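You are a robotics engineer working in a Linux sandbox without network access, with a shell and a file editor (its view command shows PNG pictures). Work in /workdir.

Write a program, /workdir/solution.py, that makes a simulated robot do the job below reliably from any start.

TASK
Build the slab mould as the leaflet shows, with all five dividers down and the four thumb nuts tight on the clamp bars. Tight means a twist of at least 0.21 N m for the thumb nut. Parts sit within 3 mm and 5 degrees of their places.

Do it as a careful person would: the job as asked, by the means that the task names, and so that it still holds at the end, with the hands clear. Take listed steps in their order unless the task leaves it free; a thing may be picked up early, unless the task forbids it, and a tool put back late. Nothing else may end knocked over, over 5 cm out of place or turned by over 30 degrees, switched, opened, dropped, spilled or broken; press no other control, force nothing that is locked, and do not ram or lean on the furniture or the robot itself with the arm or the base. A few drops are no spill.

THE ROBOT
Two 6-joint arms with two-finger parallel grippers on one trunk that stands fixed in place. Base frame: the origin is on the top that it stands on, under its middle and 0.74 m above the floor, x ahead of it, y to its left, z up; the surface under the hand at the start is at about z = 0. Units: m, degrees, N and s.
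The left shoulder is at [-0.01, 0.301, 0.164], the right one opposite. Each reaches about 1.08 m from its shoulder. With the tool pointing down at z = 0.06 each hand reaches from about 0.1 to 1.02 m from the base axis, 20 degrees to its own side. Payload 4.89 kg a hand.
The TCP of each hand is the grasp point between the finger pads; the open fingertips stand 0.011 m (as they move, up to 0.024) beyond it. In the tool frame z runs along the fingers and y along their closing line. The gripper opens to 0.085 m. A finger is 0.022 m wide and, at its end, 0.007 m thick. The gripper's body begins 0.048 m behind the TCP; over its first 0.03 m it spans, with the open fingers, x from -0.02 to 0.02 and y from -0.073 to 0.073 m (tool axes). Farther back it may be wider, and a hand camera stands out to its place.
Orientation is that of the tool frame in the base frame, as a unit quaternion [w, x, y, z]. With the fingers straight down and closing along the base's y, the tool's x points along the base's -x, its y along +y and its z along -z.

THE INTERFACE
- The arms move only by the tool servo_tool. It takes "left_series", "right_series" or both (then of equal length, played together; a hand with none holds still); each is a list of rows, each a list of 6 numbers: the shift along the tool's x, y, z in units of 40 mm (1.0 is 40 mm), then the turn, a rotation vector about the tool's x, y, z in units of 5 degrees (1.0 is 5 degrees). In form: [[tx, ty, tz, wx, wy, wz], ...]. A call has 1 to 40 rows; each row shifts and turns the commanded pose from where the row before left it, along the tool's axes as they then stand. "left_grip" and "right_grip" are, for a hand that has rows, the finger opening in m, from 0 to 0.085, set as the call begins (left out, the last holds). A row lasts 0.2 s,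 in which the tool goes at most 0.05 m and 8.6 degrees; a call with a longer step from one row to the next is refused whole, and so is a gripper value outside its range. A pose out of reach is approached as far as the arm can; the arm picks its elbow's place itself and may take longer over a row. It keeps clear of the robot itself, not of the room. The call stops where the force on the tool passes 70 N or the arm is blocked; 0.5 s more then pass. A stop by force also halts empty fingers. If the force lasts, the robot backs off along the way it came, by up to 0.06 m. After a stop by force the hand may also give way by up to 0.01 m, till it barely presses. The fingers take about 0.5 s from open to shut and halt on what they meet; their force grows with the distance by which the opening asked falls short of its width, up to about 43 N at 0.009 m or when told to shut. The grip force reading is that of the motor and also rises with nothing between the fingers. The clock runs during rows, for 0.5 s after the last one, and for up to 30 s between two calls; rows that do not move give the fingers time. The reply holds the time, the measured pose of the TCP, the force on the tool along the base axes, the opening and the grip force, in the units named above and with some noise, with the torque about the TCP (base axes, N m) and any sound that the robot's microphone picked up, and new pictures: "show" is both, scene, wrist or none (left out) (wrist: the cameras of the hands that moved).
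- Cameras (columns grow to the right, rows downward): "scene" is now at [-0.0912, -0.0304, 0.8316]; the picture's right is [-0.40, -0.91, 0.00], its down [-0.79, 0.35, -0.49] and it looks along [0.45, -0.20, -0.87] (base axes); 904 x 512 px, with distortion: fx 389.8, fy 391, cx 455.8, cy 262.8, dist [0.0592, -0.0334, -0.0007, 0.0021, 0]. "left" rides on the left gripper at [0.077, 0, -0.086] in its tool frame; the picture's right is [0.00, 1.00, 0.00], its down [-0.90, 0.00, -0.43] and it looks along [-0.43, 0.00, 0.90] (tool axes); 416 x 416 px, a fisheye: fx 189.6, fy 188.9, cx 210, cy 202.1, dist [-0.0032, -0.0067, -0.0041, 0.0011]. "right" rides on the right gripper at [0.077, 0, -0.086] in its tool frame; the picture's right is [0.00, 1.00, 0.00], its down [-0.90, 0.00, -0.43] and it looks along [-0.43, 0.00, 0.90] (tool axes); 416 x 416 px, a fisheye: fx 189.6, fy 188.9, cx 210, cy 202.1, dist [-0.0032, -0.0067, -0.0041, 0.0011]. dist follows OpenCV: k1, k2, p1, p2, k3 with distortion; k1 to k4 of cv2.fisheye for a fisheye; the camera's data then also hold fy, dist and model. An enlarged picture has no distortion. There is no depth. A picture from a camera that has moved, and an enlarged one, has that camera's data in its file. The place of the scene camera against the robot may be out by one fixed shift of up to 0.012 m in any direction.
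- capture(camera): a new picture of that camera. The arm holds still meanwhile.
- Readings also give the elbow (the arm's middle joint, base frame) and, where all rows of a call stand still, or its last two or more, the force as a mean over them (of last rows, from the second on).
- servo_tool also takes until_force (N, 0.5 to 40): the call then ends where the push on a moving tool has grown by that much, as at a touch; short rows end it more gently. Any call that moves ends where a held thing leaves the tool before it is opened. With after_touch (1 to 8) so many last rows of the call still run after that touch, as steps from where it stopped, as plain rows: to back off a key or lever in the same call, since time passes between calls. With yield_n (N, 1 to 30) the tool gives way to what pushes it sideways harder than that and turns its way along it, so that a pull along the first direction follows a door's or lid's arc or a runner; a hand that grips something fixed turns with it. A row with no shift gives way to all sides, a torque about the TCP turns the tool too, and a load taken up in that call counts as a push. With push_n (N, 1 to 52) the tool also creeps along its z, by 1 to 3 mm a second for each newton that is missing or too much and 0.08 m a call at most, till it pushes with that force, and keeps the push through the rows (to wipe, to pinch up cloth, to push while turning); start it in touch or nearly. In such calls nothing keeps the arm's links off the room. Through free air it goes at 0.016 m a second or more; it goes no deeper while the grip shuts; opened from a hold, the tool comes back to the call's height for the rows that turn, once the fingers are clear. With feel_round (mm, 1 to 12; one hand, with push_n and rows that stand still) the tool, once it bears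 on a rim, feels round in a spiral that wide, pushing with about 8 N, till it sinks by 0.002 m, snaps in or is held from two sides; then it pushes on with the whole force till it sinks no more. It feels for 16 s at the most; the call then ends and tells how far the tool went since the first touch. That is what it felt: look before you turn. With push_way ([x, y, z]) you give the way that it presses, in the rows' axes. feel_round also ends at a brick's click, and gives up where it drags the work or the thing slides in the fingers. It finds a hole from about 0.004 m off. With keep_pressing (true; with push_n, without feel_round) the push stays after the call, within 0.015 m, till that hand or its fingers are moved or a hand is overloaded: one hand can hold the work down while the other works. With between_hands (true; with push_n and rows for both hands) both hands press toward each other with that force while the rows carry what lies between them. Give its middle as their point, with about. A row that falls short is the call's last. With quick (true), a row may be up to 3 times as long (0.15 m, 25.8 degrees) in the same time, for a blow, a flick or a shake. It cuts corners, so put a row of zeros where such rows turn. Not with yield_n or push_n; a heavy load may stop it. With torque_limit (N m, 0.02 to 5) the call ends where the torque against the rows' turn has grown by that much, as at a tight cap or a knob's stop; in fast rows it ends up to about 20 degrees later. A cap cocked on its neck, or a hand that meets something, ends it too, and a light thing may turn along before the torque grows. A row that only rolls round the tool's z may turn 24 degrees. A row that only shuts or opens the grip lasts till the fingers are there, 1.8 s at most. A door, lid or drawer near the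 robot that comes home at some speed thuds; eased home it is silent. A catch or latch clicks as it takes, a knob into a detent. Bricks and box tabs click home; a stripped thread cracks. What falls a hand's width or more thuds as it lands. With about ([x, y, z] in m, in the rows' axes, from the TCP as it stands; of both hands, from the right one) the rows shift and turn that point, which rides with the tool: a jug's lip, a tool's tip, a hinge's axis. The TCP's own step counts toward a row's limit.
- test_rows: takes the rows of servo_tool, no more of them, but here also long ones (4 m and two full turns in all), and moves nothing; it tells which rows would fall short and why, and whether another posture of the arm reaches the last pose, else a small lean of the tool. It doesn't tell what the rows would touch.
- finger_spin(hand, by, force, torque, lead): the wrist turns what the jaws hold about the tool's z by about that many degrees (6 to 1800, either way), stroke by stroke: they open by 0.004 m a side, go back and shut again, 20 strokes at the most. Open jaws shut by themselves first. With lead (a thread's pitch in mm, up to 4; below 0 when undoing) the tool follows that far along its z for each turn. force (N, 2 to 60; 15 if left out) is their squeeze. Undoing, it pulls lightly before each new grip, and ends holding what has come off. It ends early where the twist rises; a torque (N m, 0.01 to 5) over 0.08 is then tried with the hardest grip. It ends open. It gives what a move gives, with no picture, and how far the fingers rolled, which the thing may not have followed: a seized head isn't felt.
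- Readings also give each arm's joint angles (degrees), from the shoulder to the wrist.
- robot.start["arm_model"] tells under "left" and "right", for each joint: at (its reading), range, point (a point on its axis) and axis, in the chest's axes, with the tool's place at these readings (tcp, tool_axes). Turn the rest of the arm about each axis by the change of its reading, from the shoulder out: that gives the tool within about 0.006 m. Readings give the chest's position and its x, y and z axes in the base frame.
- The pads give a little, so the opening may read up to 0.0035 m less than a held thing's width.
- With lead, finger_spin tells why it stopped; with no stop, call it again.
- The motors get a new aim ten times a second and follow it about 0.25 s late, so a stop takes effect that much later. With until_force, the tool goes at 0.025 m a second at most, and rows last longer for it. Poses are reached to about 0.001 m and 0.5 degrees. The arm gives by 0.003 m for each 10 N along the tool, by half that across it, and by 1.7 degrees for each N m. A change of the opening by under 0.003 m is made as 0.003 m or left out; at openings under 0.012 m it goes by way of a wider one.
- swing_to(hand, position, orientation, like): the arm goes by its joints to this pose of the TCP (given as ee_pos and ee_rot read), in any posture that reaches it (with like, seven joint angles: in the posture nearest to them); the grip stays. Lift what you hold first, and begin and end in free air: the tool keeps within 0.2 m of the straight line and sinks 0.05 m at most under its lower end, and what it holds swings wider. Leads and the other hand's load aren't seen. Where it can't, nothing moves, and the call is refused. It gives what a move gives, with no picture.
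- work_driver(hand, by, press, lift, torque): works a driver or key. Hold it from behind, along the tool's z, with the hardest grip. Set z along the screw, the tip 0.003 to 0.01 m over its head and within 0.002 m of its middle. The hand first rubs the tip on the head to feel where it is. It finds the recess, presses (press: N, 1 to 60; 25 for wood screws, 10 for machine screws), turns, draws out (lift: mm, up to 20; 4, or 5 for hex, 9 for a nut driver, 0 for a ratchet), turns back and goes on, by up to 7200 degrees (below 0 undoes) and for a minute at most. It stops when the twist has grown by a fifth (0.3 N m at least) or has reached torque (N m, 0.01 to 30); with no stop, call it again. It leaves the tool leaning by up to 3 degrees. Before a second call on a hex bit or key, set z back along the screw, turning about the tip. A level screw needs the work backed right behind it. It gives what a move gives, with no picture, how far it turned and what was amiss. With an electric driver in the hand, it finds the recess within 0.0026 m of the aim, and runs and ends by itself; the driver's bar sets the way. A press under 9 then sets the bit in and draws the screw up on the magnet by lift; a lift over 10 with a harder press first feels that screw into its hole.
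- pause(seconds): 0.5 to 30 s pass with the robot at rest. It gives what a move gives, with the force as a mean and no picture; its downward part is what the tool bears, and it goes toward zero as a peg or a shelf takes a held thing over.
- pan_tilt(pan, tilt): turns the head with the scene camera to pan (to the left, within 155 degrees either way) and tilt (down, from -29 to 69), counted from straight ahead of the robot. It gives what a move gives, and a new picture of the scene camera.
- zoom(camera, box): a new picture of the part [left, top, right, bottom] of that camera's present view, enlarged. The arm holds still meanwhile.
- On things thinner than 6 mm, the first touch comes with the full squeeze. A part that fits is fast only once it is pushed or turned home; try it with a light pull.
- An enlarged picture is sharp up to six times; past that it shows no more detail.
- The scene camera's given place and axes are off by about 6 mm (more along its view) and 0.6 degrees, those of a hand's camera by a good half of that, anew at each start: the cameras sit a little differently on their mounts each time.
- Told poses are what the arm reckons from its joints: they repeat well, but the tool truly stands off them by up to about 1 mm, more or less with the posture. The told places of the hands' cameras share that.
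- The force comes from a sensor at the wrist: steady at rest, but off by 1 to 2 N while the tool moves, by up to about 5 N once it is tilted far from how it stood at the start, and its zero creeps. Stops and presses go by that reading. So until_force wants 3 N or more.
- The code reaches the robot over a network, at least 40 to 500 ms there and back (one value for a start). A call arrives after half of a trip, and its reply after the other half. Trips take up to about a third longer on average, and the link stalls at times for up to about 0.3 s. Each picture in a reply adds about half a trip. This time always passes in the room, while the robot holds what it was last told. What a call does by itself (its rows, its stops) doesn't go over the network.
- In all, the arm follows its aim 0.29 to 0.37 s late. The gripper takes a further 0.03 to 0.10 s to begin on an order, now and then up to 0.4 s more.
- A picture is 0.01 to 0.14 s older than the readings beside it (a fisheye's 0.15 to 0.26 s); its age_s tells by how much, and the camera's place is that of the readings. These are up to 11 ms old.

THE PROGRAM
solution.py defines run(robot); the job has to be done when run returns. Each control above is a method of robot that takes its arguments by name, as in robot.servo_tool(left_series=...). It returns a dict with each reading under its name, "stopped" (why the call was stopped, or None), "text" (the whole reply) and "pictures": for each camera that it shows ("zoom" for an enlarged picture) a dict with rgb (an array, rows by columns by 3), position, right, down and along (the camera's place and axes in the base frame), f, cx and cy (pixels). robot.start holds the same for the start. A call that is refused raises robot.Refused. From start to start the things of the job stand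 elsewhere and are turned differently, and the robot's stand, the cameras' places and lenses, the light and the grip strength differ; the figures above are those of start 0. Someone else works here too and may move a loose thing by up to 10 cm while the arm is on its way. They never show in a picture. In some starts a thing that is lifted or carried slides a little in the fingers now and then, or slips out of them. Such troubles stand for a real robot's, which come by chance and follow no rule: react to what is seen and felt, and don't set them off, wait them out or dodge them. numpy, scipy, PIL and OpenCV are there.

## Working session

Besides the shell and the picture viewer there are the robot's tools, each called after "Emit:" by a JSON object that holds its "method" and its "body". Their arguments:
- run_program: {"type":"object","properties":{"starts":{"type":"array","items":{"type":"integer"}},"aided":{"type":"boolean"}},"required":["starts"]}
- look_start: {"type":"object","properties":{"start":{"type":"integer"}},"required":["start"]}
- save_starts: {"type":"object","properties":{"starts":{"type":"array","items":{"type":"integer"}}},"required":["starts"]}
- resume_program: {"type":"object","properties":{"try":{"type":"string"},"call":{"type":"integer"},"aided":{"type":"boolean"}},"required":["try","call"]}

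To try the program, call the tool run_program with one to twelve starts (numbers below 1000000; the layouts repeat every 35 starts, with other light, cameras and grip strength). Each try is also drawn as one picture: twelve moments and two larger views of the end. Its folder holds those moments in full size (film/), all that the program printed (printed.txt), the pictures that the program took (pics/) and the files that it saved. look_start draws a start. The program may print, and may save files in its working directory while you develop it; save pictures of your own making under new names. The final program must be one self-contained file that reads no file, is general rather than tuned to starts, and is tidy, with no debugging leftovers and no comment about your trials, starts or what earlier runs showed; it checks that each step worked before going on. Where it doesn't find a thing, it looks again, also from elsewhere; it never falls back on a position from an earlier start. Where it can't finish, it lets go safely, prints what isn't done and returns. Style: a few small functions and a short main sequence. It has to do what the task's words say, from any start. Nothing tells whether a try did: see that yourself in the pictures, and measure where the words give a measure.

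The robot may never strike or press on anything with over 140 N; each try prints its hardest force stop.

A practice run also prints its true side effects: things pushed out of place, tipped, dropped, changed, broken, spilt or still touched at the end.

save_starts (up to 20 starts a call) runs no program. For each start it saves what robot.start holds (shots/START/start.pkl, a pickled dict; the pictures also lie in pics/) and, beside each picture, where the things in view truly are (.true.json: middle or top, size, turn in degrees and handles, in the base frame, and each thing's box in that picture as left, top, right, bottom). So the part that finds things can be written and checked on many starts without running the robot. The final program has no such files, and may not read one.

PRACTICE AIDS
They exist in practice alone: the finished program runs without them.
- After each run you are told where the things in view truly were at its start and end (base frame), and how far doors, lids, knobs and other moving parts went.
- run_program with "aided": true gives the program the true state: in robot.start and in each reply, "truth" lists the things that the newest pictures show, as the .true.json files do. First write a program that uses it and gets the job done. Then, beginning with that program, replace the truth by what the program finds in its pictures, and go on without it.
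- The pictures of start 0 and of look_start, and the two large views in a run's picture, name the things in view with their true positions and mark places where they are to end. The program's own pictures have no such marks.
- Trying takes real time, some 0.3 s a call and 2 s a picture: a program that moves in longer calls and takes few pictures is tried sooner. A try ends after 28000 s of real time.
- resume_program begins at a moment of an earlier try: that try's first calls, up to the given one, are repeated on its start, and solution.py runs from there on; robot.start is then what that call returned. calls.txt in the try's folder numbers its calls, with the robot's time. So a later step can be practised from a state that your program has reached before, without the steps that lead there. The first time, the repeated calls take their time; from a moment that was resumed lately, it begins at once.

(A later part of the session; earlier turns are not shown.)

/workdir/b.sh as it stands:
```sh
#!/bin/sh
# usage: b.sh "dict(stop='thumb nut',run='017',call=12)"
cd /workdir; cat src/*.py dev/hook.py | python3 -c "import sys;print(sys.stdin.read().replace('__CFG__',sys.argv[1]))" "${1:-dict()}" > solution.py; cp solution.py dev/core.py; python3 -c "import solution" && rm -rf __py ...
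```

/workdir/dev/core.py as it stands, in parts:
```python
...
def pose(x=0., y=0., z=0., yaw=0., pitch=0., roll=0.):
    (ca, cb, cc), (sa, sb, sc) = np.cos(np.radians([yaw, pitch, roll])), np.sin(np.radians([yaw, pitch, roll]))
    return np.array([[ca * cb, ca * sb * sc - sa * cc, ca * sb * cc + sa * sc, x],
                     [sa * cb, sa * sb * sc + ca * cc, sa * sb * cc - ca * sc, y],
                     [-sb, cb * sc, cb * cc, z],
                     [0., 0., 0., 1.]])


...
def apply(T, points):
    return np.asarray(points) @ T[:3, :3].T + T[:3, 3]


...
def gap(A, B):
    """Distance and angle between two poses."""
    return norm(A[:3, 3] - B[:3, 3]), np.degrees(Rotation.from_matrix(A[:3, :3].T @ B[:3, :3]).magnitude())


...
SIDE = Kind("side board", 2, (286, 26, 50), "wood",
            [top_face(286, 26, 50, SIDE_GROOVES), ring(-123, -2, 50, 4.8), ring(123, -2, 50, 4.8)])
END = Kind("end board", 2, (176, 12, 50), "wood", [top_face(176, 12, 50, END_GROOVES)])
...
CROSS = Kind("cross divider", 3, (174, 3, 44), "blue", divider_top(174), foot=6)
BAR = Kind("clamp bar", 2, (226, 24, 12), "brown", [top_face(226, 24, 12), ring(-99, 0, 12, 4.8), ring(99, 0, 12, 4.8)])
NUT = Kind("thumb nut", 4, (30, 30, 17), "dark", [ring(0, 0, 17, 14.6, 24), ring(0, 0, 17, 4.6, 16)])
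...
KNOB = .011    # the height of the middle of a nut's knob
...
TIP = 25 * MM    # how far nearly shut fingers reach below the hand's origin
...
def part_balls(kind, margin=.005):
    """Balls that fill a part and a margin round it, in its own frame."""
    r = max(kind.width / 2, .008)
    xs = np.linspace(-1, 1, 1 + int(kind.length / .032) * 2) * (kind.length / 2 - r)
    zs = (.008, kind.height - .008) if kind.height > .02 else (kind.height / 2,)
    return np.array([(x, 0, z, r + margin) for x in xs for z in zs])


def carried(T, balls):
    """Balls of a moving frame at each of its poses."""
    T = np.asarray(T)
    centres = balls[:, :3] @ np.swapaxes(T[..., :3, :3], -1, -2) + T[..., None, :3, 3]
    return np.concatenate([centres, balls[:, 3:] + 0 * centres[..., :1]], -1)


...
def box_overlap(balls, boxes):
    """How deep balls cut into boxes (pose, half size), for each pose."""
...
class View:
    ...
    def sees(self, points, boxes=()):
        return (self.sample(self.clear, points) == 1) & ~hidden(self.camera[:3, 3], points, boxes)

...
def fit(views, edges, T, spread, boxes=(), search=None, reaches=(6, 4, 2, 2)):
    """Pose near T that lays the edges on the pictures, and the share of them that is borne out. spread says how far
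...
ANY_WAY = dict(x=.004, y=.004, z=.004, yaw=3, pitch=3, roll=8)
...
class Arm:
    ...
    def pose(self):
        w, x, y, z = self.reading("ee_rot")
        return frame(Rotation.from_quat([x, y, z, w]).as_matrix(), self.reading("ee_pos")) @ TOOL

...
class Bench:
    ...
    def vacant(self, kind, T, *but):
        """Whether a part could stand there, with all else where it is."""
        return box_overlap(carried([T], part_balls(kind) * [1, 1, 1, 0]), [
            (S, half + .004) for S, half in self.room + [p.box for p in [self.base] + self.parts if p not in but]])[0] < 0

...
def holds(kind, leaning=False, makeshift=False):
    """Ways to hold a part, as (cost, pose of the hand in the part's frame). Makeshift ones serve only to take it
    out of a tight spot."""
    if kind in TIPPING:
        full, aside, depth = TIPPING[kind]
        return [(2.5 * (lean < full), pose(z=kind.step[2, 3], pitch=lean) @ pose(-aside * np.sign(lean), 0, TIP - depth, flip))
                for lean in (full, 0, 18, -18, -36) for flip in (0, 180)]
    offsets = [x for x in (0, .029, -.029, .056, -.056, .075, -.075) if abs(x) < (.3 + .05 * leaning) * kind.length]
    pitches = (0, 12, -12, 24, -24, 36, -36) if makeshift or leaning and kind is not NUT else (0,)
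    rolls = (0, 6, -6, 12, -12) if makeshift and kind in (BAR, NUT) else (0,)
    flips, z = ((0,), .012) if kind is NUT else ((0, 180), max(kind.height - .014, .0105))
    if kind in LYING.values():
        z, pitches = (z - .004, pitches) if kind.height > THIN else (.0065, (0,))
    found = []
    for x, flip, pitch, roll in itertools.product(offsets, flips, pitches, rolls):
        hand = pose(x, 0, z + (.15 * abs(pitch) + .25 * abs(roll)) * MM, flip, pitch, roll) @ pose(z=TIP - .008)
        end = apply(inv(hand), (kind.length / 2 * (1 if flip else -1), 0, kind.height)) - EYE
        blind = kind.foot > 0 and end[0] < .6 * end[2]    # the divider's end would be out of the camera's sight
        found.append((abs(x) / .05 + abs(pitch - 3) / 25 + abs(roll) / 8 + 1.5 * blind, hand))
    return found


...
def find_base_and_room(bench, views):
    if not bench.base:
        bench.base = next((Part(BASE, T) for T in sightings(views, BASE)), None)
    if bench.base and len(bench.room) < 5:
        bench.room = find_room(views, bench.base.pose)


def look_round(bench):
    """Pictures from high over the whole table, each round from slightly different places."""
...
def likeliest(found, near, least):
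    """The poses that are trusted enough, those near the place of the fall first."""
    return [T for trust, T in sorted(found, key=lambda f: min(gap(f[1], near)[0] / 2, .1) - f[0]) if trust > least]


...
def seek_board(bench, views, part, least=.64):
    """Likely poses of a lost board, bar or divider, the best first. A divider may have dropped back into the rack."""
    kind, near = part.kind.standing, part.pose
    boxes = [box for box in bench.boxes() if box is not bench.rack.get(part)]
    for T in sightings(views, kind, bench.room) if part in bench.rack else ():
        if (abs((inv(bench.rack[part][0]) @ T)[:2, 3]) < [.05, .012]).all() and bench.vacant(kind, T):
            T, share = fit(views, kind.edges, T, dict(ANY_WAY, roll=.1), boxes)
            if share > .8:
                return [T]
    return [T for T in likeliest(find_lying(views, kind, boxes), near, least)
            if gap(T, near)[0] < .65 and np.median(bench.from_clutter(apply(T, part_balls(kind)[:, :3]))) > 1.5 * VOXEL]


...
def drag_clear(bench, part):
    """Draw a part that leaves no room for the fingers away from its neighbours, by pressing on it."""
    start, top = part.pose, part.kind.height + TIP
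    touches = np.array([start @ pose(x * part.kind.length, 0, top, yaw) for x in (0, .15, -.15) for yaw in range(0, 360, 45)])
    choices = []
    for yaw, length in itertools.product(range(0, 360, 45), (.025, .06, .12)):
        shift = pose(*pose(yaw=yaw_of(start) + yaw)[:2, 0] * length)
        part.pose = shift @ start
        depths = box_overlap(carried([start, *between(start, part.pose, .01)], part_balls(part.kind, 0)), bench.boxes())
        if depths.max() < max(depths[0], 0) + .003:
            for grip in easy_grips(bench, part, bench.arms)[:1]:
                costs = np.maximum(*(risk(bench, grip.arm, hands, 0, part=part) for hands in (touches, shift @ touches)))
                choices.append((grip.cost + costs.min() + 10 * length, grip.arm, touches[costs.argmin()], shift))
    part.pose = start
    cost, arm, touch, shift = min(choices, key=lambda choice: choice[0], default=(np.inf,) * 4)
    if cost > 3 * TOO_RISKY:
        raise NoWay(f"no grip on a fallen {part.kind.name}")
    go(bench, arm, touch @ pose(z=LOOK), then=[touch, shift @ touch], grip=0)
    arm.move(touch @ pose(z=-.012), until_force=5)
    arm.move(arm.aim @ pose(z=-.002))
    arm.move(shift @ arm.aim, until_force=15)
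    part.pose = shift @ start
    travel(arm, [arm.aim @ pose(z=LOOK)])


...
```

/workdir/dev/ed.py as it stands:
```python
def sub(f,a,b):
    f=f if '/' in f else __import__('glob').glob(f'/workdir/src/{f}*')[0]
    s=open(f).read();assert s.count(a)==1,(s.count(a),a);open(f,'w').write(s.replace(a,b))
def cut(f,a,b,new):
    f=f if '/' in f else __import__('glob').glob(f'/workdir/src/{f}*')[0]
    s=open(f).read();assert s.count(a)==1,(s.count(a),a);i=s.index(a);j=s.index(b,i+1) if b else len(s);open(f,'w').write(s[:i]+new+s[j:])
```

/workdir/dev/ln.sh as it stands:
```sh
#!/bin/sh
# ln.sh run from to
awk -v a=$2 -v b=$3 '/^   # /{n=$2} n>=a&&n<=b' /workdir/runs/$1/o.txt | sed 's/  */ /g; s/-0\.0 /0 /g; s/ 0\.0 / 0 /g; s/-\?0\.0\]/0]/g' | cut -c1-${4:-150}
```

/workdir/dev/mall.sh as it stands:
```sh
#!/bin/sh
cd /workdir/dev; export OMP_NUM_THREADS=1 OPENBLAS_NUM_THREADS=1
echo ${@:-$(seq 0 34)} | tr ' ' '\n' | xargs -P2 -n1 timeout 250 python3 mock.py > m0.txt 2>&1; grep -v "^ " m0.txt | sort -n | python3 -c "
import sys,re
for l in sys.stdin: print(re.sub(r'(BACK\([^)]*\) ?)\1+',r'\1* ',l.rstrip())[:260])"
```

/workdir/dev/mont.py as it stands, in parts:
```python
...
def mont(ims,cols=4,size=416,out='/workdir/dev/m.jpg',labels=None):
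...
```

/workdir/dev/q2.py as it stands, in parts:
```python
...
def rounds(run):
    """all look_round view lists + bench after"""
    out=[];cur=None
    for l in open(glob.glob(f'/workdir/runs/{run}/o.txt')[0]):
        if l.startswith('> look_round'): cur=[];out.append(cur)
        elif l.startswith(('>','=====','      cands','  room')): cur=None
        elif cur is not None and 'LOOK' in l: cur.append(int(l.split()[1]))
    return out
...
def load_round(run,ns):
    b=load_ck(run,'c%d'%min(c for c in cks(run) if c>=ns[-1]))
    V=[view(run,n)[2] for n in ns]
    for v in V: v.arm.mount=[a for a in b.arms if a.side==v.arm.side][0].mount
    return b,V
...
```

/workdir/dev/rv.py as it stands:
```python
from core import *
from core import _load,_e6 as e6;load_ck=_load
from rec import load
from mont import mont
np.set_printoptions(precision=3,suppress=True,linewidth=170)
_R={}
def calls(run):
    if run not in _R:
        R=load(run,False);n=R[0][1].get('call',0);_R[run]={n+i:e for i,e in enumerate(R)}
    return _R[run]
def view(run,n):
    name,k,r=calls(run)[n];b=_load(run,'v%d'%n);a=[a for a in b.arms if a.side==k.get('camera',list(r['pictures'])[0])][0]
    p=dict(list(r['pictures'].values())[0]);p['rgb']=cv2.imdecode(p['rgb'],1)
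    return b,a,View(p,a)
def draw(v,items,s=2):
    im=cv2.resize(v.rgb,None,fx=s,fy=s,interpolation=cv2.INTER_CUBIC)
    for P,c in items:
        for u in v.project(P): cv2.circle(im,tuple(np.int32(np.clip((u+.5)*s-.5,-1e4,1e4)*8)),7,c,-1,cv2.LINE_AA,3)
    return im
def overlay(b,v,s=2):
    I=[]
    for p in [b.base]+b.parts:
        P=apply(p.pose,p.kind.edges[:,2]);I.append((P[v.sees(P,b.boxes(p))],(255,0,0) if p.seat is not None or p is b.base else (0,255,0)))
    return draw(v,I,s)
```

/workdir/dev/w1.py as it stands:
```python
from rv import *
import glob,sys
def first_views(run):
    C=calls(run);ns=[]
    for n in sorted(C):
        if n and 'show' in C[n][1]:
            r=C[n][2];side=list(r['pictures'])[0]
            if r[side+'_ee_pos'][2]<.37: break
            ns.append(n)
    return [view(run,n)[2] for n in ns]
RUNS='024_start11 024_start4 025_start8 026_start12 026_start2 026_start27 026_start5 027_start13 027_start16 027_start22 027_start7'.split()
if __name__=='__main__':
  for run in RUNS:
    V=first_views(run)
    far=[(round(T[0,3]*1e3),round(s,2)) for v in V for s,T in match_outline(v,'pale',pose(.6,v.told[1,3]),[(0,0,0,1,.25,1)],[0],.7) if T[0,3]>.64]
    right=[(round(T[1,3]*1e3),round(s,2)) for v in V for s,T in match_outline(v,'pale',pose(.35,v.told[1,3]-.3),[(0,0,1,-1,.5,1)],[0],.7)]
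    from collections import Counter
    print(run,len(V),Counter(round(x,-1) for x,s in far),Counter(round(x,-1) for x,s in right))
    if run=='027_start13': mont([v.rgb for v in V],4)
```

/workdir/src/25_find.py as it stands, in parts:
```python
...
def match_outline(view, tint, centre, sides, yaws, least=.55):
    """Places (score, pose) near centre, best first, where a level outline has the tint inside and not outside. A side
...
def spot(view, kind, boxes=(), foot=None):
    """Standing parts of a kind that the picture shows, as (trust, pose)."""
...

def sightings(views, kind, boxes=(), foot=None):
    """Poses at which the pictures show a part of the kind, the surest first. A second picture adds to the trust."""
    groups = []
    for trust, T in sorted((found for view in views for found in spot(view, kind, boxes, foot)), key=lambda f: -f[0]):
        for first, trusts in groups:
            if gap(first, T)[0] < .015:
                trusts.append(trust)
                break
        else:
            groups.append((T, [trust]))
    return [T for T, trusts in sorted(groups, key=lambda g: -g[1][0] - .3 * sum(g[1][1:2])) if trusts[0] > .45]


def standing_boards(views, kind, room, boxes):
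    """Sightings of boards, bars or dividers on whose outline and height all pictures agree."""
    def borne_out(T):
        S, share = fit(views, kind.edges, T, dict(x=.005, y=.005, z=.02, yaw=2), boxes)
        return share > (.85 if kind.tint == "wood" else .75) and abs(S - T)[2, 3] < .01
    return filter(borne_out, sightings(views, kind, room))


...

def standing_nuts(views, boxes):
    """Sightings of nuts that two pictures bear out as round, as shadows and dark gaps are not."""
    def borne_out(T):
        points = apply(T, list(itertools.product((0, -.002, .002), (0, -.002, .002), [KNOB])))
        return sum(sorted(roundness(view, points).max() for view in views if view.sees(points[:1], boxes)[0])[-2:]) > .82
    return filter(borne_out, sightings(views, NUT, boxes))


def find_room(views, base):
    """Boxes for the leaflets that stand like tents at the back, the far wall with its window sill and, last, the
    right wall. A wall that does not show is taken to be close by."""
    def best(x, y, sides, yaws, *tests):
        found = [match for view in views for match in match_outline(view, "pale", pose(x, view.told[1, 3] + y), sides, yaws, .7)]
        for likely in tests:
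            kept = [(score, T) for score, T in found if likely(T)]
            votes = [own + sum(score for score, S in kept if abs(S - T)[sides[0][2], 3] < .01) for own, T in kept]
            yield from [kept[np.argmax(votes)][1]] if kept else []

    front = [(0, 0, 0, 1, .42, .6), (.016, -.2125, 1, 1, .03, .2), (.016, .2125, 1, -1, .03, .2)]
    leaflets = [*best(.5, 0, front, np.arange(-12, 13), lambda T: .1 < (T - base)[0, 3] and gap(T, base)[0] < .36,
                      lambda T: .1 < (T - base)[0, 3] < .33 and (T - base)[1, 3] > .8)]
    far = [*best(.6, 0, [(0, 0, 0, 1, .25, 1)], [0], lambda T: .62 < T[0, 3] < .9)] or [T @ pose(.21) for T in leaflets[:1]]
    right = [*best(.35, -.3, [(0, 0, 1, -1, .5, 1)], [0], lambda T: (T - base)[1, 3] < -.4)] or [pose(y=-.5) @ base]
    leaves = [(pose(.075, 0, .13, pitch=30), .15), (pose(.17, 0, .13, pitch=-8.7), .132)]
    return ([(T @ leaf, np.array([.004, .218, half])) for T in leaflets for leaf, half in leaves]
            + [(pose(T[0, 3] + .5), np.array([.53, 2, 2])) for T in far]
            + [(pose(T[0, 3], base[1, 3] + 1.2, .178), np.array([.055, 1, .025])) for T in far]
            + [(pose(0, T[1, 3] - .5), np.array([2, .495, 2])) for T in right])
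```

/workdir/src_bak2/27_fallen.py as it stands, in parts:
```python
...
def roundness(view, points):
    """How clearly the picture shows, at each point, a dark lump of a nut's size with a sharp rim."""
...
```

View /workdir/dev/m.jpg

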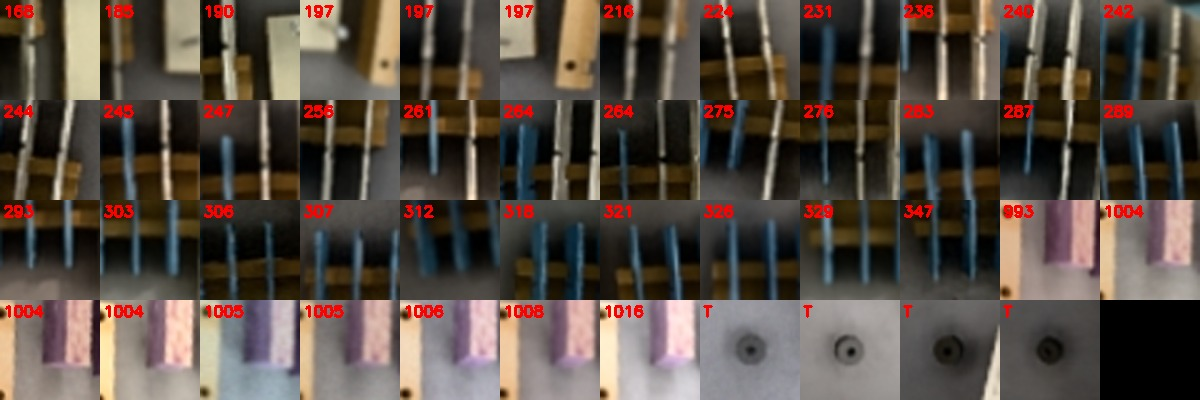

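```bash
cd /workdir/dev; cat > p6.py <<'EOF'
from ed import *
sub('25','def sightings(views, kind, boxes=(), foot=None):','def sightings(views, kind, boxes=(), least=.45):')
sub('25','for found in spot(view, kind, boxes, foot))','for found in spot(view, kind, boxes))')
sub('25','if trusts[0] > .45]','if trusts[0] > least]')
sub('25','''share > (.85 if kind.tint == "wood" else .75) and''','''share > {SIDE: .85, END: .85, CROSS: .65}.get(kind, .75) and''')
sub('25','sightings(views, kind, room))','sightings(views, kind, room, .38))')
cut('25','def standing_nuts','def find_room','''def standing_nuts(views, boxes):
    """Sightings of nuts that stand free and that two pictures bear out as round, as shadows and dark gaps are not."""
    def borne_out(T):
        points = apply(T, list(itertools.product((0, -.002, .002), (0, -.002, .002), [KNOB])))
        scores = sorted(roundness(view, points).max() for view in views if view.sees(points[:1], boxes)[0])
        return sum(scores[-2:]) > .82 and box_overlap(carried([T], part_balls(NUT, .003)), boxes)[0] < 0
    return filter(borne_out, sightings(views, NUT, boxes, .65))


''')
EOF
python3 p6.py; cd ..; grep -n "sightings(" src/*.py | cut -c1-140; cat src/27_fallen.py
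```

```text
src/25_find.py:89:def sightings(views, kind, boxes=(), least=.45):
src/25_find.py:107:    return filter(borne_out, sightings(views, kind, room, .38))
src/25_find.py:125:    return filter(borne_out, sightings(views, NUT, boxes, .65))
src/45_look.py:29:        bench.base = next((Part(BASE, T) for T in sightings(views, BASE)), None)
src/55_recover.py:33:    for T in sightings(views, kind, bench.room) if part in bench.rack else ():
src/60_main.py:9:    bench.move_base(next(iter(sightings(views, BASE)), bench.base.pose))
# ---------------------------------------------------------------- finding a part that lies anyhow

ANY_WAY = dict(x=.004, y=.004, z=.004, yaw=3, pitch=3, roll=8)


class Sketch:
    """The straight edges in a picture, as a camera at its place that looks straight down would show them."""
    FOCAL, HALF, TURNS = 220, 340, 18

    def __init__(self, view, tint):
        self.eye = view.camera[:3, 3]
        plan, tinted = (view.from_above(image, pose(*self.eye[:2]), self.eye[2] / self.FOCAL, self.HALF)
                        for image in (view.image, view.tints[tint]))
        unseen, tinted = (cv2.dilate(np.uint8(mask), np.ones((7, 7))) > 0 for mask in (np.isnan(tinted), tinted > .6))
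        detector = cv2.createLineSegmentDetector(quant=1.)
        found = [detector.detect(np.uint8(np.nan_to_num(plan[..., k]).clip(0, 255)))[0] for k in (0, 2)]
        blank, self.lines = np.ones((self.TURNS, *unseen.shape), np.uint8), []
        for a, b in (line.reshape(2, 2) for lines in found if lines is not None for line in lines):
            u, v = np.linspace(a, b, 9).astype(int).clip(0, 2 * self.HALF).T
            for k in (-1, 0, 1):
                cv2.line(blank[(self.turn(b - a) + k) % self.TURNS], np.int32(a * 8), np.int32(b * 8), 0, shift=3)
            if norm(b - a) > 25 and (tinted & ~unseen)[v, u].mean() > .6:
                self.lines.append(np.c_[(np.array([a, b]) - self.HALF) / self.FOCAL, [-1, -1]])
        self.nearness = np.array([np.exp(-(cv2.distanceTransform(b, cv2.DIST_L2, 3).clip(0, 9) / 1.8) ** 2) for b in blank])
        self.nearness[:, np.pad(unseen[1:-1, 1:-1], 1, constant_values=True)] = .4

    def turn(self, way):
        return np.round(np.arctan2(way[..., 1], way[..., 0]) / np.pi * self.TURNS).astype(int) % self.TURNS

    def support(self, starts, ends, count=8):
        """How well lines in space lie on edges of the picture."""
        a, b = ((p - self.eye)[..., :2] / (self.eye - p)[..., 2:] * self.FOCAL + self.HALF + .5 for p in (starts, ends))
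        turn = self.turn(b - a)
        points = ((a + (b - a) * (i + .5) / count).astype(int).clip(0, 2 * self.HALF) for i in range(count))
        return sum(self.nearness[turn, p[..., 1], p[..., 0]] for p in points) / count


def rods(sketches):
    """Straight edges in space that all pictures bear out, as (start, end), the best first."""
    found = []
    for sketch in sketches:
        for rays in sketch.lines:
            heights = np.mgrid[0:.11:.003, 0:.11:.003].reshape(2, -1)
            a, b = sketch.eye + rays[:, None] * (sketch.eye[2] - heights)[..., None]
            length = norm(b - a, axis=1)
            score = np.mean([other.support(a, b) for other in sketches], 0) - .4 * abs(b - a)[:, 2] / length
            for _ in range(2):
                i = score.argmax()
                found.append((score[i] + length[i], a[i], b[i]))
                score[abs((a + b)[:, 2] - (a + b)[i, 2]) < .024] = 0
    return [rod for _, *rod in sorted(found, key=lambda f: -f[0])]


def box_edges(kind):
    """The twelve edges of a part's box: their ends, and the outward normals of the two faces that meet there."""
    axes = [np.roll(np.eye(3), -k, 0) * [[1], [a], [b]] for k in range(3) for a in (-1, 1) for b in (-1, 1)]
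    along, one, other = np.swapaxes(axes, 0, 1)
    return np.stack([(one + other + s * along + [0, 0, 1]) * kind.size / 2 for s in (-1, 1)], 1), np.stack([one, other], 1)


def outline_support(sketches, kind, poses):
    """For each pose, how well the edges of the part's box that face the cameras lie on edges of the pictures."""
    ends, normals = box_edges(kind)
    a, b = (ends[:, k] @ np.swapaxes(poses[:, :3, :3], 1, 2) + poses[:, None, :3, 3] for k in (0, 1))
    total = weights = 0
    for sketch in sketches:
        eye = (sketch.eye - poses[:, None, :3, 3]) @ poses[:, :3, :3] - ends[:, 0]
        weight = ((eye[:, :, None] * normals).sum(-1).max(-1) > 0) * np.minimum(np.repeat(kind.size, 4), .05)
        total, weights = total + (weight * sketch.support(a, b)).sum(1), weights + weight.sum(1)
    return total / weights


def along_rod(sketches, kind, a, b):
    """The best pose of a part that has one of its long edges on a rod."""
    (x, y, z), spare = b - a, max(kind.length - norm(b - a), 0) / 2 + .006
    rod = pose(*(a + b) / 2, np.degrees(np.arctan2(y, x)), -np.degrees(np.arctan2(z, np.hypot(x, y))))
    rolls = np.array([rod @ pose(roll=roll) @ pose(y=s * kind.width / 2) for roll in range(0, 360, 9) for s in (-1, 1)])
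    rolls = rolls[[apply(T, box_edges(kind)[0][:4].mean(1))[:, 2].min() > -.008 for T in rolls]]
    poses = (rolls[:, None] @ np.array([pose(x) for x in np.arange(-spare, spare, .004)])).reshape(-1, 4, 4)
    score = outline_support(sketches, kind, poses)
    return score.max(), poses[score.argmax()]


def right_way_up(views, kind, T):
    """Of a box's two poses, the one with a divider's slots where the pictures show them, else with its top up."""
    def merit(S):
        slots = apply(S, np.reshape(SLOTS.get(kind, ()), (-1, 1, 3)) + np.outer([-1, 0, 1], [.006, 0, 0]))
        marks = [norm(np.diff(cv2.remap(view.image, np.float32([view.project(slot)]), None, cv2.INTER_LINEAR)[0], axis=0), axis=1).min()
                 for view in views for slot in slots if view.sees(slot).all()]
        return np.minimum(marks, 40).sum() / (len(marks) + 1) + 3 * S[2, 2]
    return max(T, T @ pose(z=kind.height, pitch=180), key=merit)


def sunk(points, boxes):
    """The share of the points that lie well inside the boxes or under the table."""
    cores = [(T, np.maximum(half - .004, .004)) for T, half in boxes]
    return np.mean((box_overlap(np.c_[points, np.zeros(len(points))][:, None], cores) > 0) | (points[:, 2] < -.004))


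def distinct(items, points, apart, count):
    """The first few items whose points do not all lie near those of an earlier one."""
    kept = []
    for item in items:
        own = points(item)
        if len(kept) < count and all(norm(own[:, None] - other, axis=2).min(1).max() > apart for other in kept):
            kept.append(own)
            yield item


def find_lying(views, kind, boxes):
    """Poses, as (trust, pose), of a board, bar or divider that may lie in any way and is none of the boxes."""
    name, ends, inside = "white" if kind is LONG else kind.tint, box_edges(kind)[0], part_balls(kind)[:, :3]
    sketches = [Sketch(view, name) for view in views]
    known = [(T, half + .002) for T, half in boxes if half[1] < .1]
    new = [rod for rod in distinct(rods(sketches), np.array, .006, 300)
           if box_overlap(np.c_[rod, [0, 0]][:, None], known).min() < 0]
    guesses = sorted((along_rod(sketches, kind, *rod) for rod in new[:90]), key=lambda guess: -guess[0])
    guesses = [T for _, T in guesses if sunk(apply(T, inside), boxes) < .2]
    edges = np.concatenate([strokes(pair / MM, closed=False) for pair in ends])
    for T in distinct(guesses, lambda T: apply(T, ends[:4].reshape(-1, 3)), .004, 24):
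        for reaches in ((5, 3, 2), (3, 2, 2)):
            T, share = fit(views, edges, T, ANY_WAY, boxes + [kind.box(T)], reaches=reaches)
        tint = np.concatenate([view.sample(view.tints[name], apply(T, inside)) for view in views])
        if sunk(apply(T, inside), boxes) < .1:
            tinted = sum(tint > .4) / (sum(np.isfinite(tint)) + 1)
            yield share * (outline_support(sketches, kind, T[None])[0] * tinted) ** .5, right_way_up(views, kind, T)


def dark_lumps(views, boxes):
    """Places in space, as (trust, pose), at which all pictures show something like a nut."""
    for first in views:
        eye = first.camera[:3, 3]
        for _, T in match_discs(first, pose(*eye[:2], .02), 20):
            near = T[:3, 3] + np.array(list(itertools.product((0, -.003, .003), (0, -.003, .003), (0,))))
            points = (eye + np.multiply.outer(eye[2] - np.arange(.009, .105, .004), near - eye) / (eye[2] - .02)).reshape(-1, 3)
            seen = [np.repeat(view.sees(points[::9], boxes), 9) for view in views]
            trust = sum(shown * roundness(view, points) for view, shown in zip(views, seen)) / (sum(seen) + 1)
            yield trust.max(), pose(*points[trust.argmax()])


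def nut_poses(views, zooms, point, boxes):
    """Poses, as (trust, pose), of a nut near a point that may lie in any way."""
    edges = np.concatenate([ring(0, 0, z, r, round(2 * r)) for z, r in ((16.8, 14.5), (5.2, 14.6), (0, 7.7), (0, 4.5), (17, 4.5))])

    def solid(T):
        return [(T @ pose(z=z, yaw=yaw), np.array([r, .27 * r, half]))
                for yaw in range(0, 180, 30) for z, r, half in ((KNOB, .014, .006), (.003, .0076, .003))]
    for yaw, pitch in [(0, 0), (0, 180)] + [(yaw, 90) for yaw in range(0, 360, 30)]:
        T = pose(*point, yaw, pitch) @ pose(z=-.01)
        turns = dict(pitch=1, roll=10 if pitch == 90 else 1)
        for pictures, reaches in ((views, (5, 3, 2)), (zooms, (10, 6, 4)), (zooms, (4, 3, 3))):
            T, share = fit(pictures, edges, T, dict(x=.004, y=.004, z=.004, **turns), boxes + solid(T), reaches=reaches)
        yield share * (1.1 if pitch == 180 else 1), T    # a nut on its head also shows the edges of an upright one


def resting(kind, T):
    """The kind and the pose by which a part that lies anyhow is best described."""
    if kind is NUT:
        yaw, tilt = np.degrees(np.arctan2(T[1, 2], T[0, 2])), tilt_of(T)
        T = pose(*T[:3, 3], yaw, tilt)
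        for fallen in [NUT_ON_SIDE, NUT_ON_HEAD][:round(tilt / 90)]:
            kind, T = fallen, T @ inv(fallen.step)
    elif T[2, 2] < abs(T[2, 1]):
        kind, T = LYING[kind], T @ pose(yaw=180 * (T[2, 1] > 0)) @ inv(LYING[kind].step)
    return kind, T
```

```bash
cd /workdir; ./b.sh; dev/ln.sh 037_start61 550 562 125 | grep -v -E "stock (side|end|long|cross|thumb)|room"; awk '/call 561/{f=1} f' runs/037_start61/o.txt | grep -E "found|^> (take|set_down)|^!!" | grep -v "no free" | uniq | cut -c1-130 | awk 'NR<4||NR>20' | head -30; cd dev; python3 -c "
from rv import *
ims=[]
for n in (552,555,563,596,637,646,655,667):
  for k in (n,n-1,n+1):
    try: b,a,v=view('037_start61',k);ims.append(overlay(b,v,1));break
    except Exception as e: pass
mont(ims,4,330)
"
```

```text
 # 550 t1160 R 1 LOOK [349.5 -845.3 380.9 | -0.1 0 -0.1] F 1.07 -0.21 0.62 M 0.03 0.12 -0.01 w84.8 
 base [319.2 -176.6 0 | 61.3 0 0] clutter 1133
 stock clamp bar [296.3 -926.4 0 | -7.3 0 0]
===== clamp bar call 550 t 1160.5 cpu 214
> move_aside clamp bar[296.3 -926.4 0 | -7.3 0 0]
> inspect grip 3.2 right clamp bar[296.3 -926.4 0 | -7.3 0 0] hand[-35.8 3.5 32.3 | 180.0 24.0 12.0] o38
 # 551 t1186 R 31 grip=0.06 [229.3 -896.6 109.1 | 172.7 24.3 12.1] F 2.3 0.2 1.6 M 0.02 0.36 -0.08 w59.9 
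 # 552 t1187 R 1 LOOK [229.6 -896.6 109.4 | 172.7 24.3 12.1] F 2.38 0.13 1.66 M 0.05 0.35 -0.06 w59.9 
 confirm clamp bar[296.3 -926.1 0 | -7.2 0 0] 0.94
> take grip 3.2 right clamp bar[296.3 -926.1 0 | -7.2 0 0] hand[-35.8 3.5 32.3 | 180.0 24.0 12.0] o38
 # 553 t1190 R 2 grip=0.038 [246.6 -907.9 68.9 | 172.7 24.3 12.0] F 1.8 0.2 1.7 M 0.02 0.31 -0.06 w38.1 
 # 554 t1192 R 1 until_force=6 [260.7 -918.5 33.1 | 172.7 24.3 12.0] F 2.4 0 1.2 M 0.02 0.35 -0.08 w38.1 
 # 555 t1193 R 1 LOOK [260.6 -918.5 33.2 | 172.7 24.3 12.1] F 2.48 0.16 1.3 M 0.02 0.38 -0.09 w38.1 
 confirm clamp bar[294.6 -926.5 0 | -7.2 0 0] 1.00
 # 556 t1195 R 1 grip=0.0 [260.6 -918.4 36.7 | 172.9 24.1 12.4] F 2.5 0.91 4.98 M 0.03 0.42 -0.11 w0.0 STOP the held thing le
 # 557 t1197 R 1 grip=0.038 [260.8 -918.5 35.6 | 172.9 24.1 12.4] F 2.69 0.33 1.74 M 0.06 0.32 -0.07 w38.1 
!! TROUBLE the fingers did not close on a clamp bar
> back_off
 # 558 t1202 R 3 until_force=15 [260.5 -917.8 150.2 | 172.9 24.1 12.4] F 2.4 0.3 0.8 M -0.02 0.32 -0.11 w38.1 
===== clamp bar call 558 t 1202.3 cpu 215
> move_aside clamp bar[294.6 -926.5 0 | -7.2 0 0]
> inspect grip 3.2 right clamp bar[294.6 -926.5 0 | -7.2 0 0] hand[-59.5 3.5 31.6 | 180.0 12.0 12.0] o38
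 # 559 t1204 R 3 grip=0.06 [220.6 -895.7 112.2 | 172.8 12.2 12.0] F 1.3 0 1.3 M 0.03 0.21 -0.04 w59.9 
 # 560 t1206 R 1 LOOK [220.8 -895.7 112.1 | 172.7 12.2 11.9] F 1.39 0.17 1.35 M 0.01 0.23 -0.05 w59.9 
 confirm clamp bar[294.3 -943.5 0 | -1.7 0 0] 0.81
!! TROUBLE no grip on a clamp bar
> back_off
 # 561 t1208 R 1 until_force=15 [220.8 -895.5 150.1 | 172.7 12.2 11.9] F 1.2 -0.1 0.6 M 0.03 0.18 -0.05 w59.9 
===== clamp bar call 561 t 1208.5 cpu 217
> recover clamp bar[294.3 -943.5 0 | -1.7 0 0]
 # 562 t1216 R 31 grip=0.085 [277.5 -874.2 239.1 | 34.0 -0.3 0.2] F 0.1 -0.1 0.4 M 0.03 0 0.0 w84.8 
      found clamp bar [226.  24.  12.] False [294.8 -944.6 -2.3 | 178.3 -0.1 2.3]
!! TROUBLE no grip on a fallen clamp bar
      found clamp bar [226.  24.  12.] False [295.3 -945.4 -2.1 | 178.3 -0.4 5.5]
!! TROUBLE no grip on a fallen clamp bar
      found clamp bar [226.  24.  12.] False [176.0 -941.3 -2.1 | -1.7 0.2 -3.4]
!! TROUBLE no grip on a fallen clamp bar
      found clamp bar [226.  24.  12.] False [175.9 -941.3 -1.6 | 178.3 -0.4 5.9]
      found clamp bar [226.  24.  12.] False [60.3 -938.1 4.0 | 178.4 2.4 14.3]
> take grip 1.8 right clamp bar[60.3 -938.1 4.0 | 178.4 2.4 14.3] hand[0.0 -3.5 30.1 | 0.0 0.0 12.0] o38
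!! TROUBLE the fingers did not close on a clamp bar
      found clamp bar [226.  24.  12.] False [57.9 -946.6 -0.9 | -1.2 -3.8 -15.3]
> take grip 2.8 right clamp bar[57.9 -946.6 -0.9 | -1.2 -3.8 -15.3] hand[0.0 3.5 30.1 | 180.0 0.0 12.0] o31
!! TROUBLE the fingers met something beside a clamp bar
      found clamp bar [226.  24.  12.] False [58.8 -947.2 -4.0 | 178.0 1.3 13.5]
> take grip 3.8 right clamp bar[58.8 -947.2 -4.0 | 178.0 1.3 13.5] hand[29.0 -3.5 30.1 | 180.0 0.0 -12.0] o31
!! TROUBLE the fingers met something beside a clamp bar
      found clamp bar [226.  24.  12.] False [58.9 -945.7 -4.0 | -2.2 -1.1 -7.9]
      found clamp bar [226.  24.  12.] False [-56.7 -941.8 -4.1 | 177.7 0.5 7.2]
> take grip 5.0 right clamp bar[-56.7 -941.8 -4.1 | 177.7 0.5 7.2] hand[78.5 -3.5 31.6 | 0.0 12.0 12.0] o31
> set_down grip 5.0 right clamp bar[-56.7 -941.8 -4.1 | 177.7 0.5 7.2] hand[78.5 -3.5 31.6 | 0.0 12.0 12.0] o31 [150.0 -750.0 0.0 
      found clamp bar [226.  24.  12.] False [150.3 -749.7 0.5 | 89.0 -0.2 7.9]
> take grip 0.1 right clamp bar[150.3 -749.7 0.5 | 89.0 -0.2 7.9] hand[0.0 0.0 27.5 | 180.0 0.0 0.0] o38
> set_down grip 0.1 right clamp bar[150.3 -749.7 0.5 | 89.0 -0.2 7.9] hand[0.0 0.0 27.5 | 180.0 0.0 0.0] o38 [150.0 -750.0 0.0 | 8
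!! TROUBLE a fallen clamp bar is not to be seen
> take grip 0.1 right clamp bar[149.8 -749.8 0.0 | -90.7 0.0 0.0] hand[0.0 0.0 27.5 | 0.0 0.0 0.0] o38
> take grip 0.1 right thumb nut[549.0 -199.6 0.0 | 0.0 0.0 0.0] hand[0.0 0.0 29.0 | 15.0 0.0 0.0] o44
> take grip 0.1 left thumb nut[175.9 -87.5 0.0 | -0.0 0.0 0.0] hand[0.0 0.0 29.0 | -60.0 0.0 0.0] o44
> take grip 0.1 right thumb nut[447.0 -821.6 0.0 | -0.0 0.0 0.0] hand[0.0 0.0 29.0 | -60.0 0.0 0.0] o44
> take grip 0.1 right thumb nut[583.8 -804.7 0.0 | 0.0 0.0 0.0] hand[0.0 0.0 29.0 | -45.0 0.0 0.0] o44
```

View /workdir/dev/m.jpg

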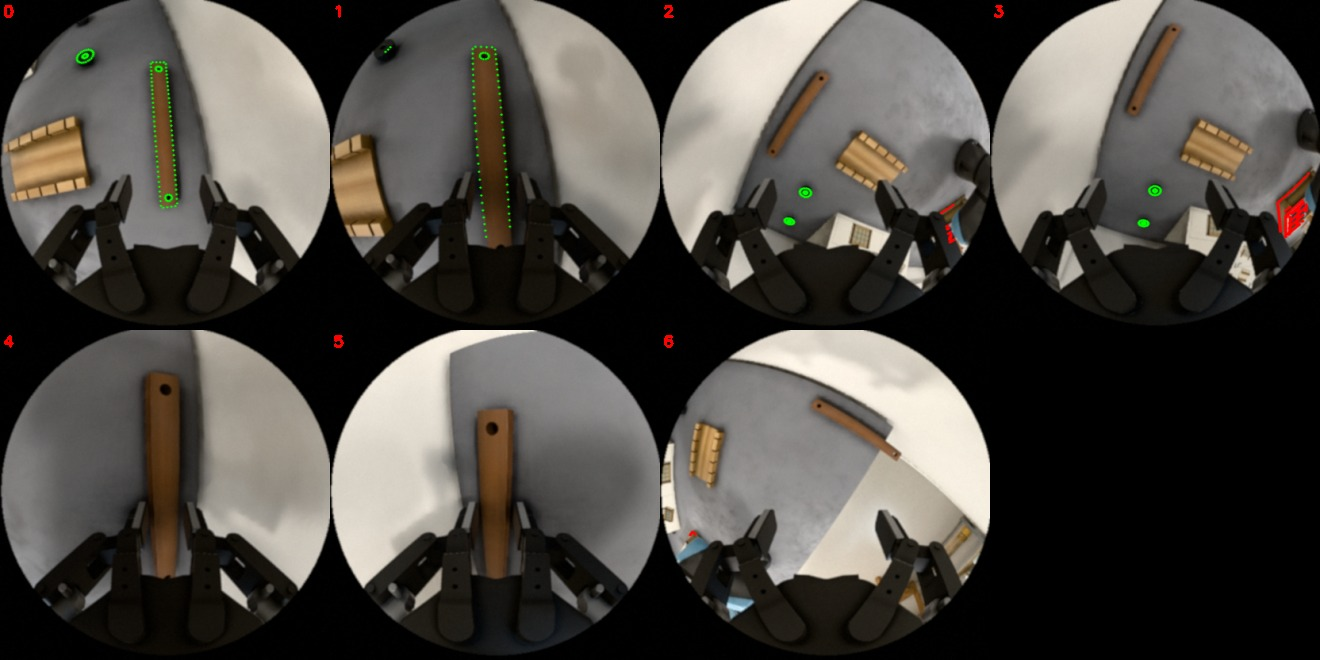

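```bash
cd /workdir/dev; cat > p7.py <<'EOF'
from ed import *
cut('25','def find_room',None,'''def pale_edges(views, x, y, sides, yaws, *tests):
    """For each test of a place, the pose that passes it at which most pictures show a pale outline on the table."""
    found = [match for view in views for match in match_outline(view, "pale", pose(x, view.told[1, 3] + y), sides, yaws, .7)]
    for likely in tests:
        kept = [(score, T) for score, T in found if likely(T)]
        votes = [own + sum(score for score, S in kept if abs(S - T)[sides[0][2], 3] < .01) for own, T in kept]
        yield from [kept[np.argmax(votes)][1]] if kept else []


def right_wall(views, guess):
    """The box of the wall on the right. If it does not show, it is taken to be at the guessed y."""
    y = next(pale_edges(views, .35, -.3, [(0, 0, 1, -1, .5, 1)], [0], lambda T: -.15 < T[1, 3] - guess < .05), pose(y=guess))[1, 3]
    return pose(0, y - .5), np.array([2, .495, 2])


def find_room(views, base):
    """Boxes for the leaflets that stand like tents at the back, the far wall with its window sill and, last, the
    right wall. A wall that does not show is taken to be close by."""
    front = [(0, 0, 0, 1, .42, .6), (.016, -.2125, 1, 1, .03, .2), (.016, .2125, 1, -1, .03, .2)]
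    leaflets = [*pale_edges(views, .5, 0, front, np.arange(-12, 13), lambda T: .1 < (T - base)[0, 3] and gap(T, base)[0] < .36,
                            lambda T: .1 < (T - base)[0, 3] < .33 and (T - base)[1, 3] > .8)]
    far = ([*pale_edges(views, .6, 0, [(0, 0, 0, 1, .25, 1)], [0], lambda T: .62 < T[0, 3] < .9)]
           or [T @ pose(.21) for T in leaflets[:1]])
    leaves = [(pose(.075, 0, .13, pitch=30), .15), (pose(.17, 0, .13, pitch=-8.7), .132)]
    return ([(T @ leaf, np.array([.004, .218, half])) for T in leaflets for leaf, half in leaves]
            + [(pose(T[0, 3] + .5), np.array([.53, 2, 2])) for T in far]
            + [(pose(T[0, 3], base[1, 3] + 1.2, .178), np.array([.055, 1, .025])) for T in far]
            + [right_wall(views, base[1, 3] - .5)])


''')
sub('45','''        bench.room = find_room(views, bench.base.pose)
''','''        bench.room = find_room(views, bench.base.pose)
    elif bench.base:
        bench.room[-1] = right_wall(views, bench.room[-1][0][1, 3] + .5)
''')
sub('40','''    rolls = (0, 6, -6, 12, -12) if makeshift and kind in (BAR, NUT) else (0,)''','''    rolls = {BAR: (0, 6, -6), NUT: (0, 6, -6, 12, -12)}.get(kind, (0,)) if makeshift else (0,)''')
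cut('55','''    for T in sightings(views, kind, bench.room) if part''','''    return [T for T in likeliest(find_lying''','''    for T in filter(lambda T: bench.vacant(kind, T), standing_boards(views, kind, bench.room, boxes)):
        if not kind.foot and gap(T, near)[0] < .3:
            return [T]
        if part in bench.rack and (abs((inv(bench.rack[part][0]) @ T)[:2, 3]) < [.05, .012]).all():
            T, share = fit(views, kind.edges, T, dict(ANY_WAY, roll=.1), boxes)
            if share > .8:
                return [T]
''')
sub('55','''    start, top = part.pose, part.kind.height + TIP
    touches = np.array([start @ pose(x * part.kind.length, 0, top, yaw) for x in (0, .15, -.15) for yaw in range(0, 360, 45)])
    choices = []
''','''    start, choices = part.pose, []
    touches = np.array([start @ pose(x * part.kind.length, 0, part.kind.height, yaw, lean) @ pose(-.007 * np.sign(lean), 0, TIP)
                        for lean in (0, -20, 20) for x in (0, .15, -.15) for yaw in range(0, 360, 45)])
''')
sub('55','''        if depths.max() < max(depths[0], 0) + .003:''','''        if depths.max() < max(depths[0], 0) + .003 and part.pose[0, 3] > min(start[0, 3] - .01, .1):''')
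sub('55','''for hands in (touches, shift @ touches)))
''','''for hands in (touches, shift @ touches)))
                costs += 10 * (1 - touches[:, 2, 2])
''')
EOF
python3 p7.py; cd ..; ./b.sh; cd dev; python3 - <<'EOF'
from q2 import *
for run in ('037_start61','037_start102','037_start80','037_start70'):
    for ns in rounds(run)[:4]:
        b,V=load_round(run,ns);g=b.room[-1][0][1,3]+.5
        print(run,ns[0],'%.0f'%(g*1e3),[round((right_wall(V[:k],g)[0][1,3]+.5)*1e3) for k in range(6,len(V)+1)])
EOF
./mall.sh
```

```text
037_start61 2 -965 [-965, -965, -965, -965]
037_start61 92 -965 [-965, -965, -965]
037_start61 238 -965 [-965, -965, -965, -965, -986]
037_start61 526 -965 [-965, -965, -965, -965, -988, -991, -991, -994]
037_start102 2 -982 [-982, -982, -982, -982]
037_start102 249 -982 [-982, -982, -982, -983, -985, -985, -985, -985, -985]
037_start80 2 -989 [-990, -990, -990, -990, -989]
037_start80 380 -989 [-989, -989, -989, -989, -989, -991, -991, -996, -996]
037_start80 408 -989 [-994, -994, -994, -994, -994, -989, -989, -995, -995]
037_start70 2 -791 [-793, -793, -793, -791, -791, -791]
037_start70 488 -791 [-789, -789, -789, -792, -793, -792, -792]
037_start70 529 -791 [-792, -792, -790, -792, -791, -791, -791]
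Still running in the background as job /tmp/bash_jobs.1000/739f710a0a61 (pid 11365).
```

```bash
tail -n +13 /tmp/bash_jobs.1000/739f710a0a61/stdout | cut -c1-230
```

```text
0 OK  cpu46 rows769 SLIDEl0.2 [0, 0] 15
AttributeError: 'FV' object has no attribute 'told'
AttributeError: 'FV' object has no attribute 'told'
AttributeError: 'FV' object has no attribute 'told'
AttributeError: 'FV' object has no attribute 'told'
Traceback (most recent call last):
Traceback (most recent call last):
Traceback (most recent call last):
Traceback (most recent call last):
1 OK  cpu44 rows849 SLIDEr0.2 [0, 60] -30 SETr0.9 nut
2 OK  cpu5 rows792
3 OK  cpu144 rows943 SETl2.7 bar
4 OK  cpu100 rows934 SLIDEr0.1 [60, 0] 15 eL1.8 SETr0.1 nut SLIDEr0.1 [-45, 180] -45 SETr0.6 nut nR1.6
5 OK  cpu36 rows925 SETr0.1 nut SLIDEl0.2 [60, 0] 0 SLIDEl0.2 [0, 120] 0 SETr0.8 nut nR2.6
6 OK  cpu34 rows915 SLIDEl0.2 [30, 20] 15 SETr0.6 nut SETl0.8 nut
7 OK  cpu15 rows868 SLIDEl0.8 [15, 0] 0 SETr5.1 bar SETr0.8 nut
8 OK  cpu14 rows851 SETr0.1 nut SLIDEr0.3 [45, 0] 0 sL1.6
10 OK  cpu10 rows897 sL2.3 SLIDEr0.3 [15, 40] 0 SLIDEr0.9 [0, 260] 0
11 OK  cpu9 rows801 bR2.0
12 OK  cpu12 rows934 SETl0.1 nut SLIDEr0.2 [30, 0] 0 SETr2.9 bar bR1.8
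13 OK  cpu9 rows802 bR1.8
14 OK  cpu34 rows816 SLIDEr0.2 [15, 20] -15 SETr2.7 bar
16 OK  cpu45 rows859 SLIDEr0.1 [0, 160] 0
17 OK  cpu25 rows854 bR1.9 SETr0.8 nut
18 OK  cpu8 rows787 SLIDEr0.3 [30, 0] 0 bR1.7
19 OK  cpu23 rows805 SETr0.6 nut
21 OK  cpu35 rows799 TOUCHr2 TOUCHr3 SLIDEl0.2 [15, 20] 0 SETr0.9 nut
22 OK  cpu66 rows792 bR2.8 SETr0.7 nut
24 OK  cpu18 rows843
25 OK  cpu9 rows812 SETr2.4 bar bR1.6
26 OK  cpu58 rows1091 SETr0.4 nut SLIDEl1.0 [75, 20] 0 sL1.7 SETr0.1 nut SLIDEr0.3 [0, 280] 0 bR1.7
27 OK  cpu27 rows861 SLIDEr0.3 [-15, -20] 15 SETr1.8 bar
28 OK  cpu24 rows796 SETr2.4 bar
29 OK  cpu13 rows861 bR2.4 SETr0.6 nut
30 OK  cpu13 rows921 SLIDEr0.2 [15, -20] 0 bR2.6
31 OK  cpu41 rows800 SLIDEr0.2 [15, 40] -30 SETr0.6 nut
32 OK  cpu72 rows963 SLIDEl0.3 [45, 40] 0 eL1.8 SLIDEr0.1 [0, 220] -15 SETr0.6 nut
33 OK  cpu10 rows878 bR1.6 SETr1.9 bar SETr0.7 nut
34 OK  cpu103 rows1093 SLIDEr0.2 [-30, 40] -30 sL2.0 SLIDEl0.2 [15, 40] 0 lR1.9 nR2.0 SETr0.1 nut
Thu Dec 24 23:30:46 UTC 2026
```

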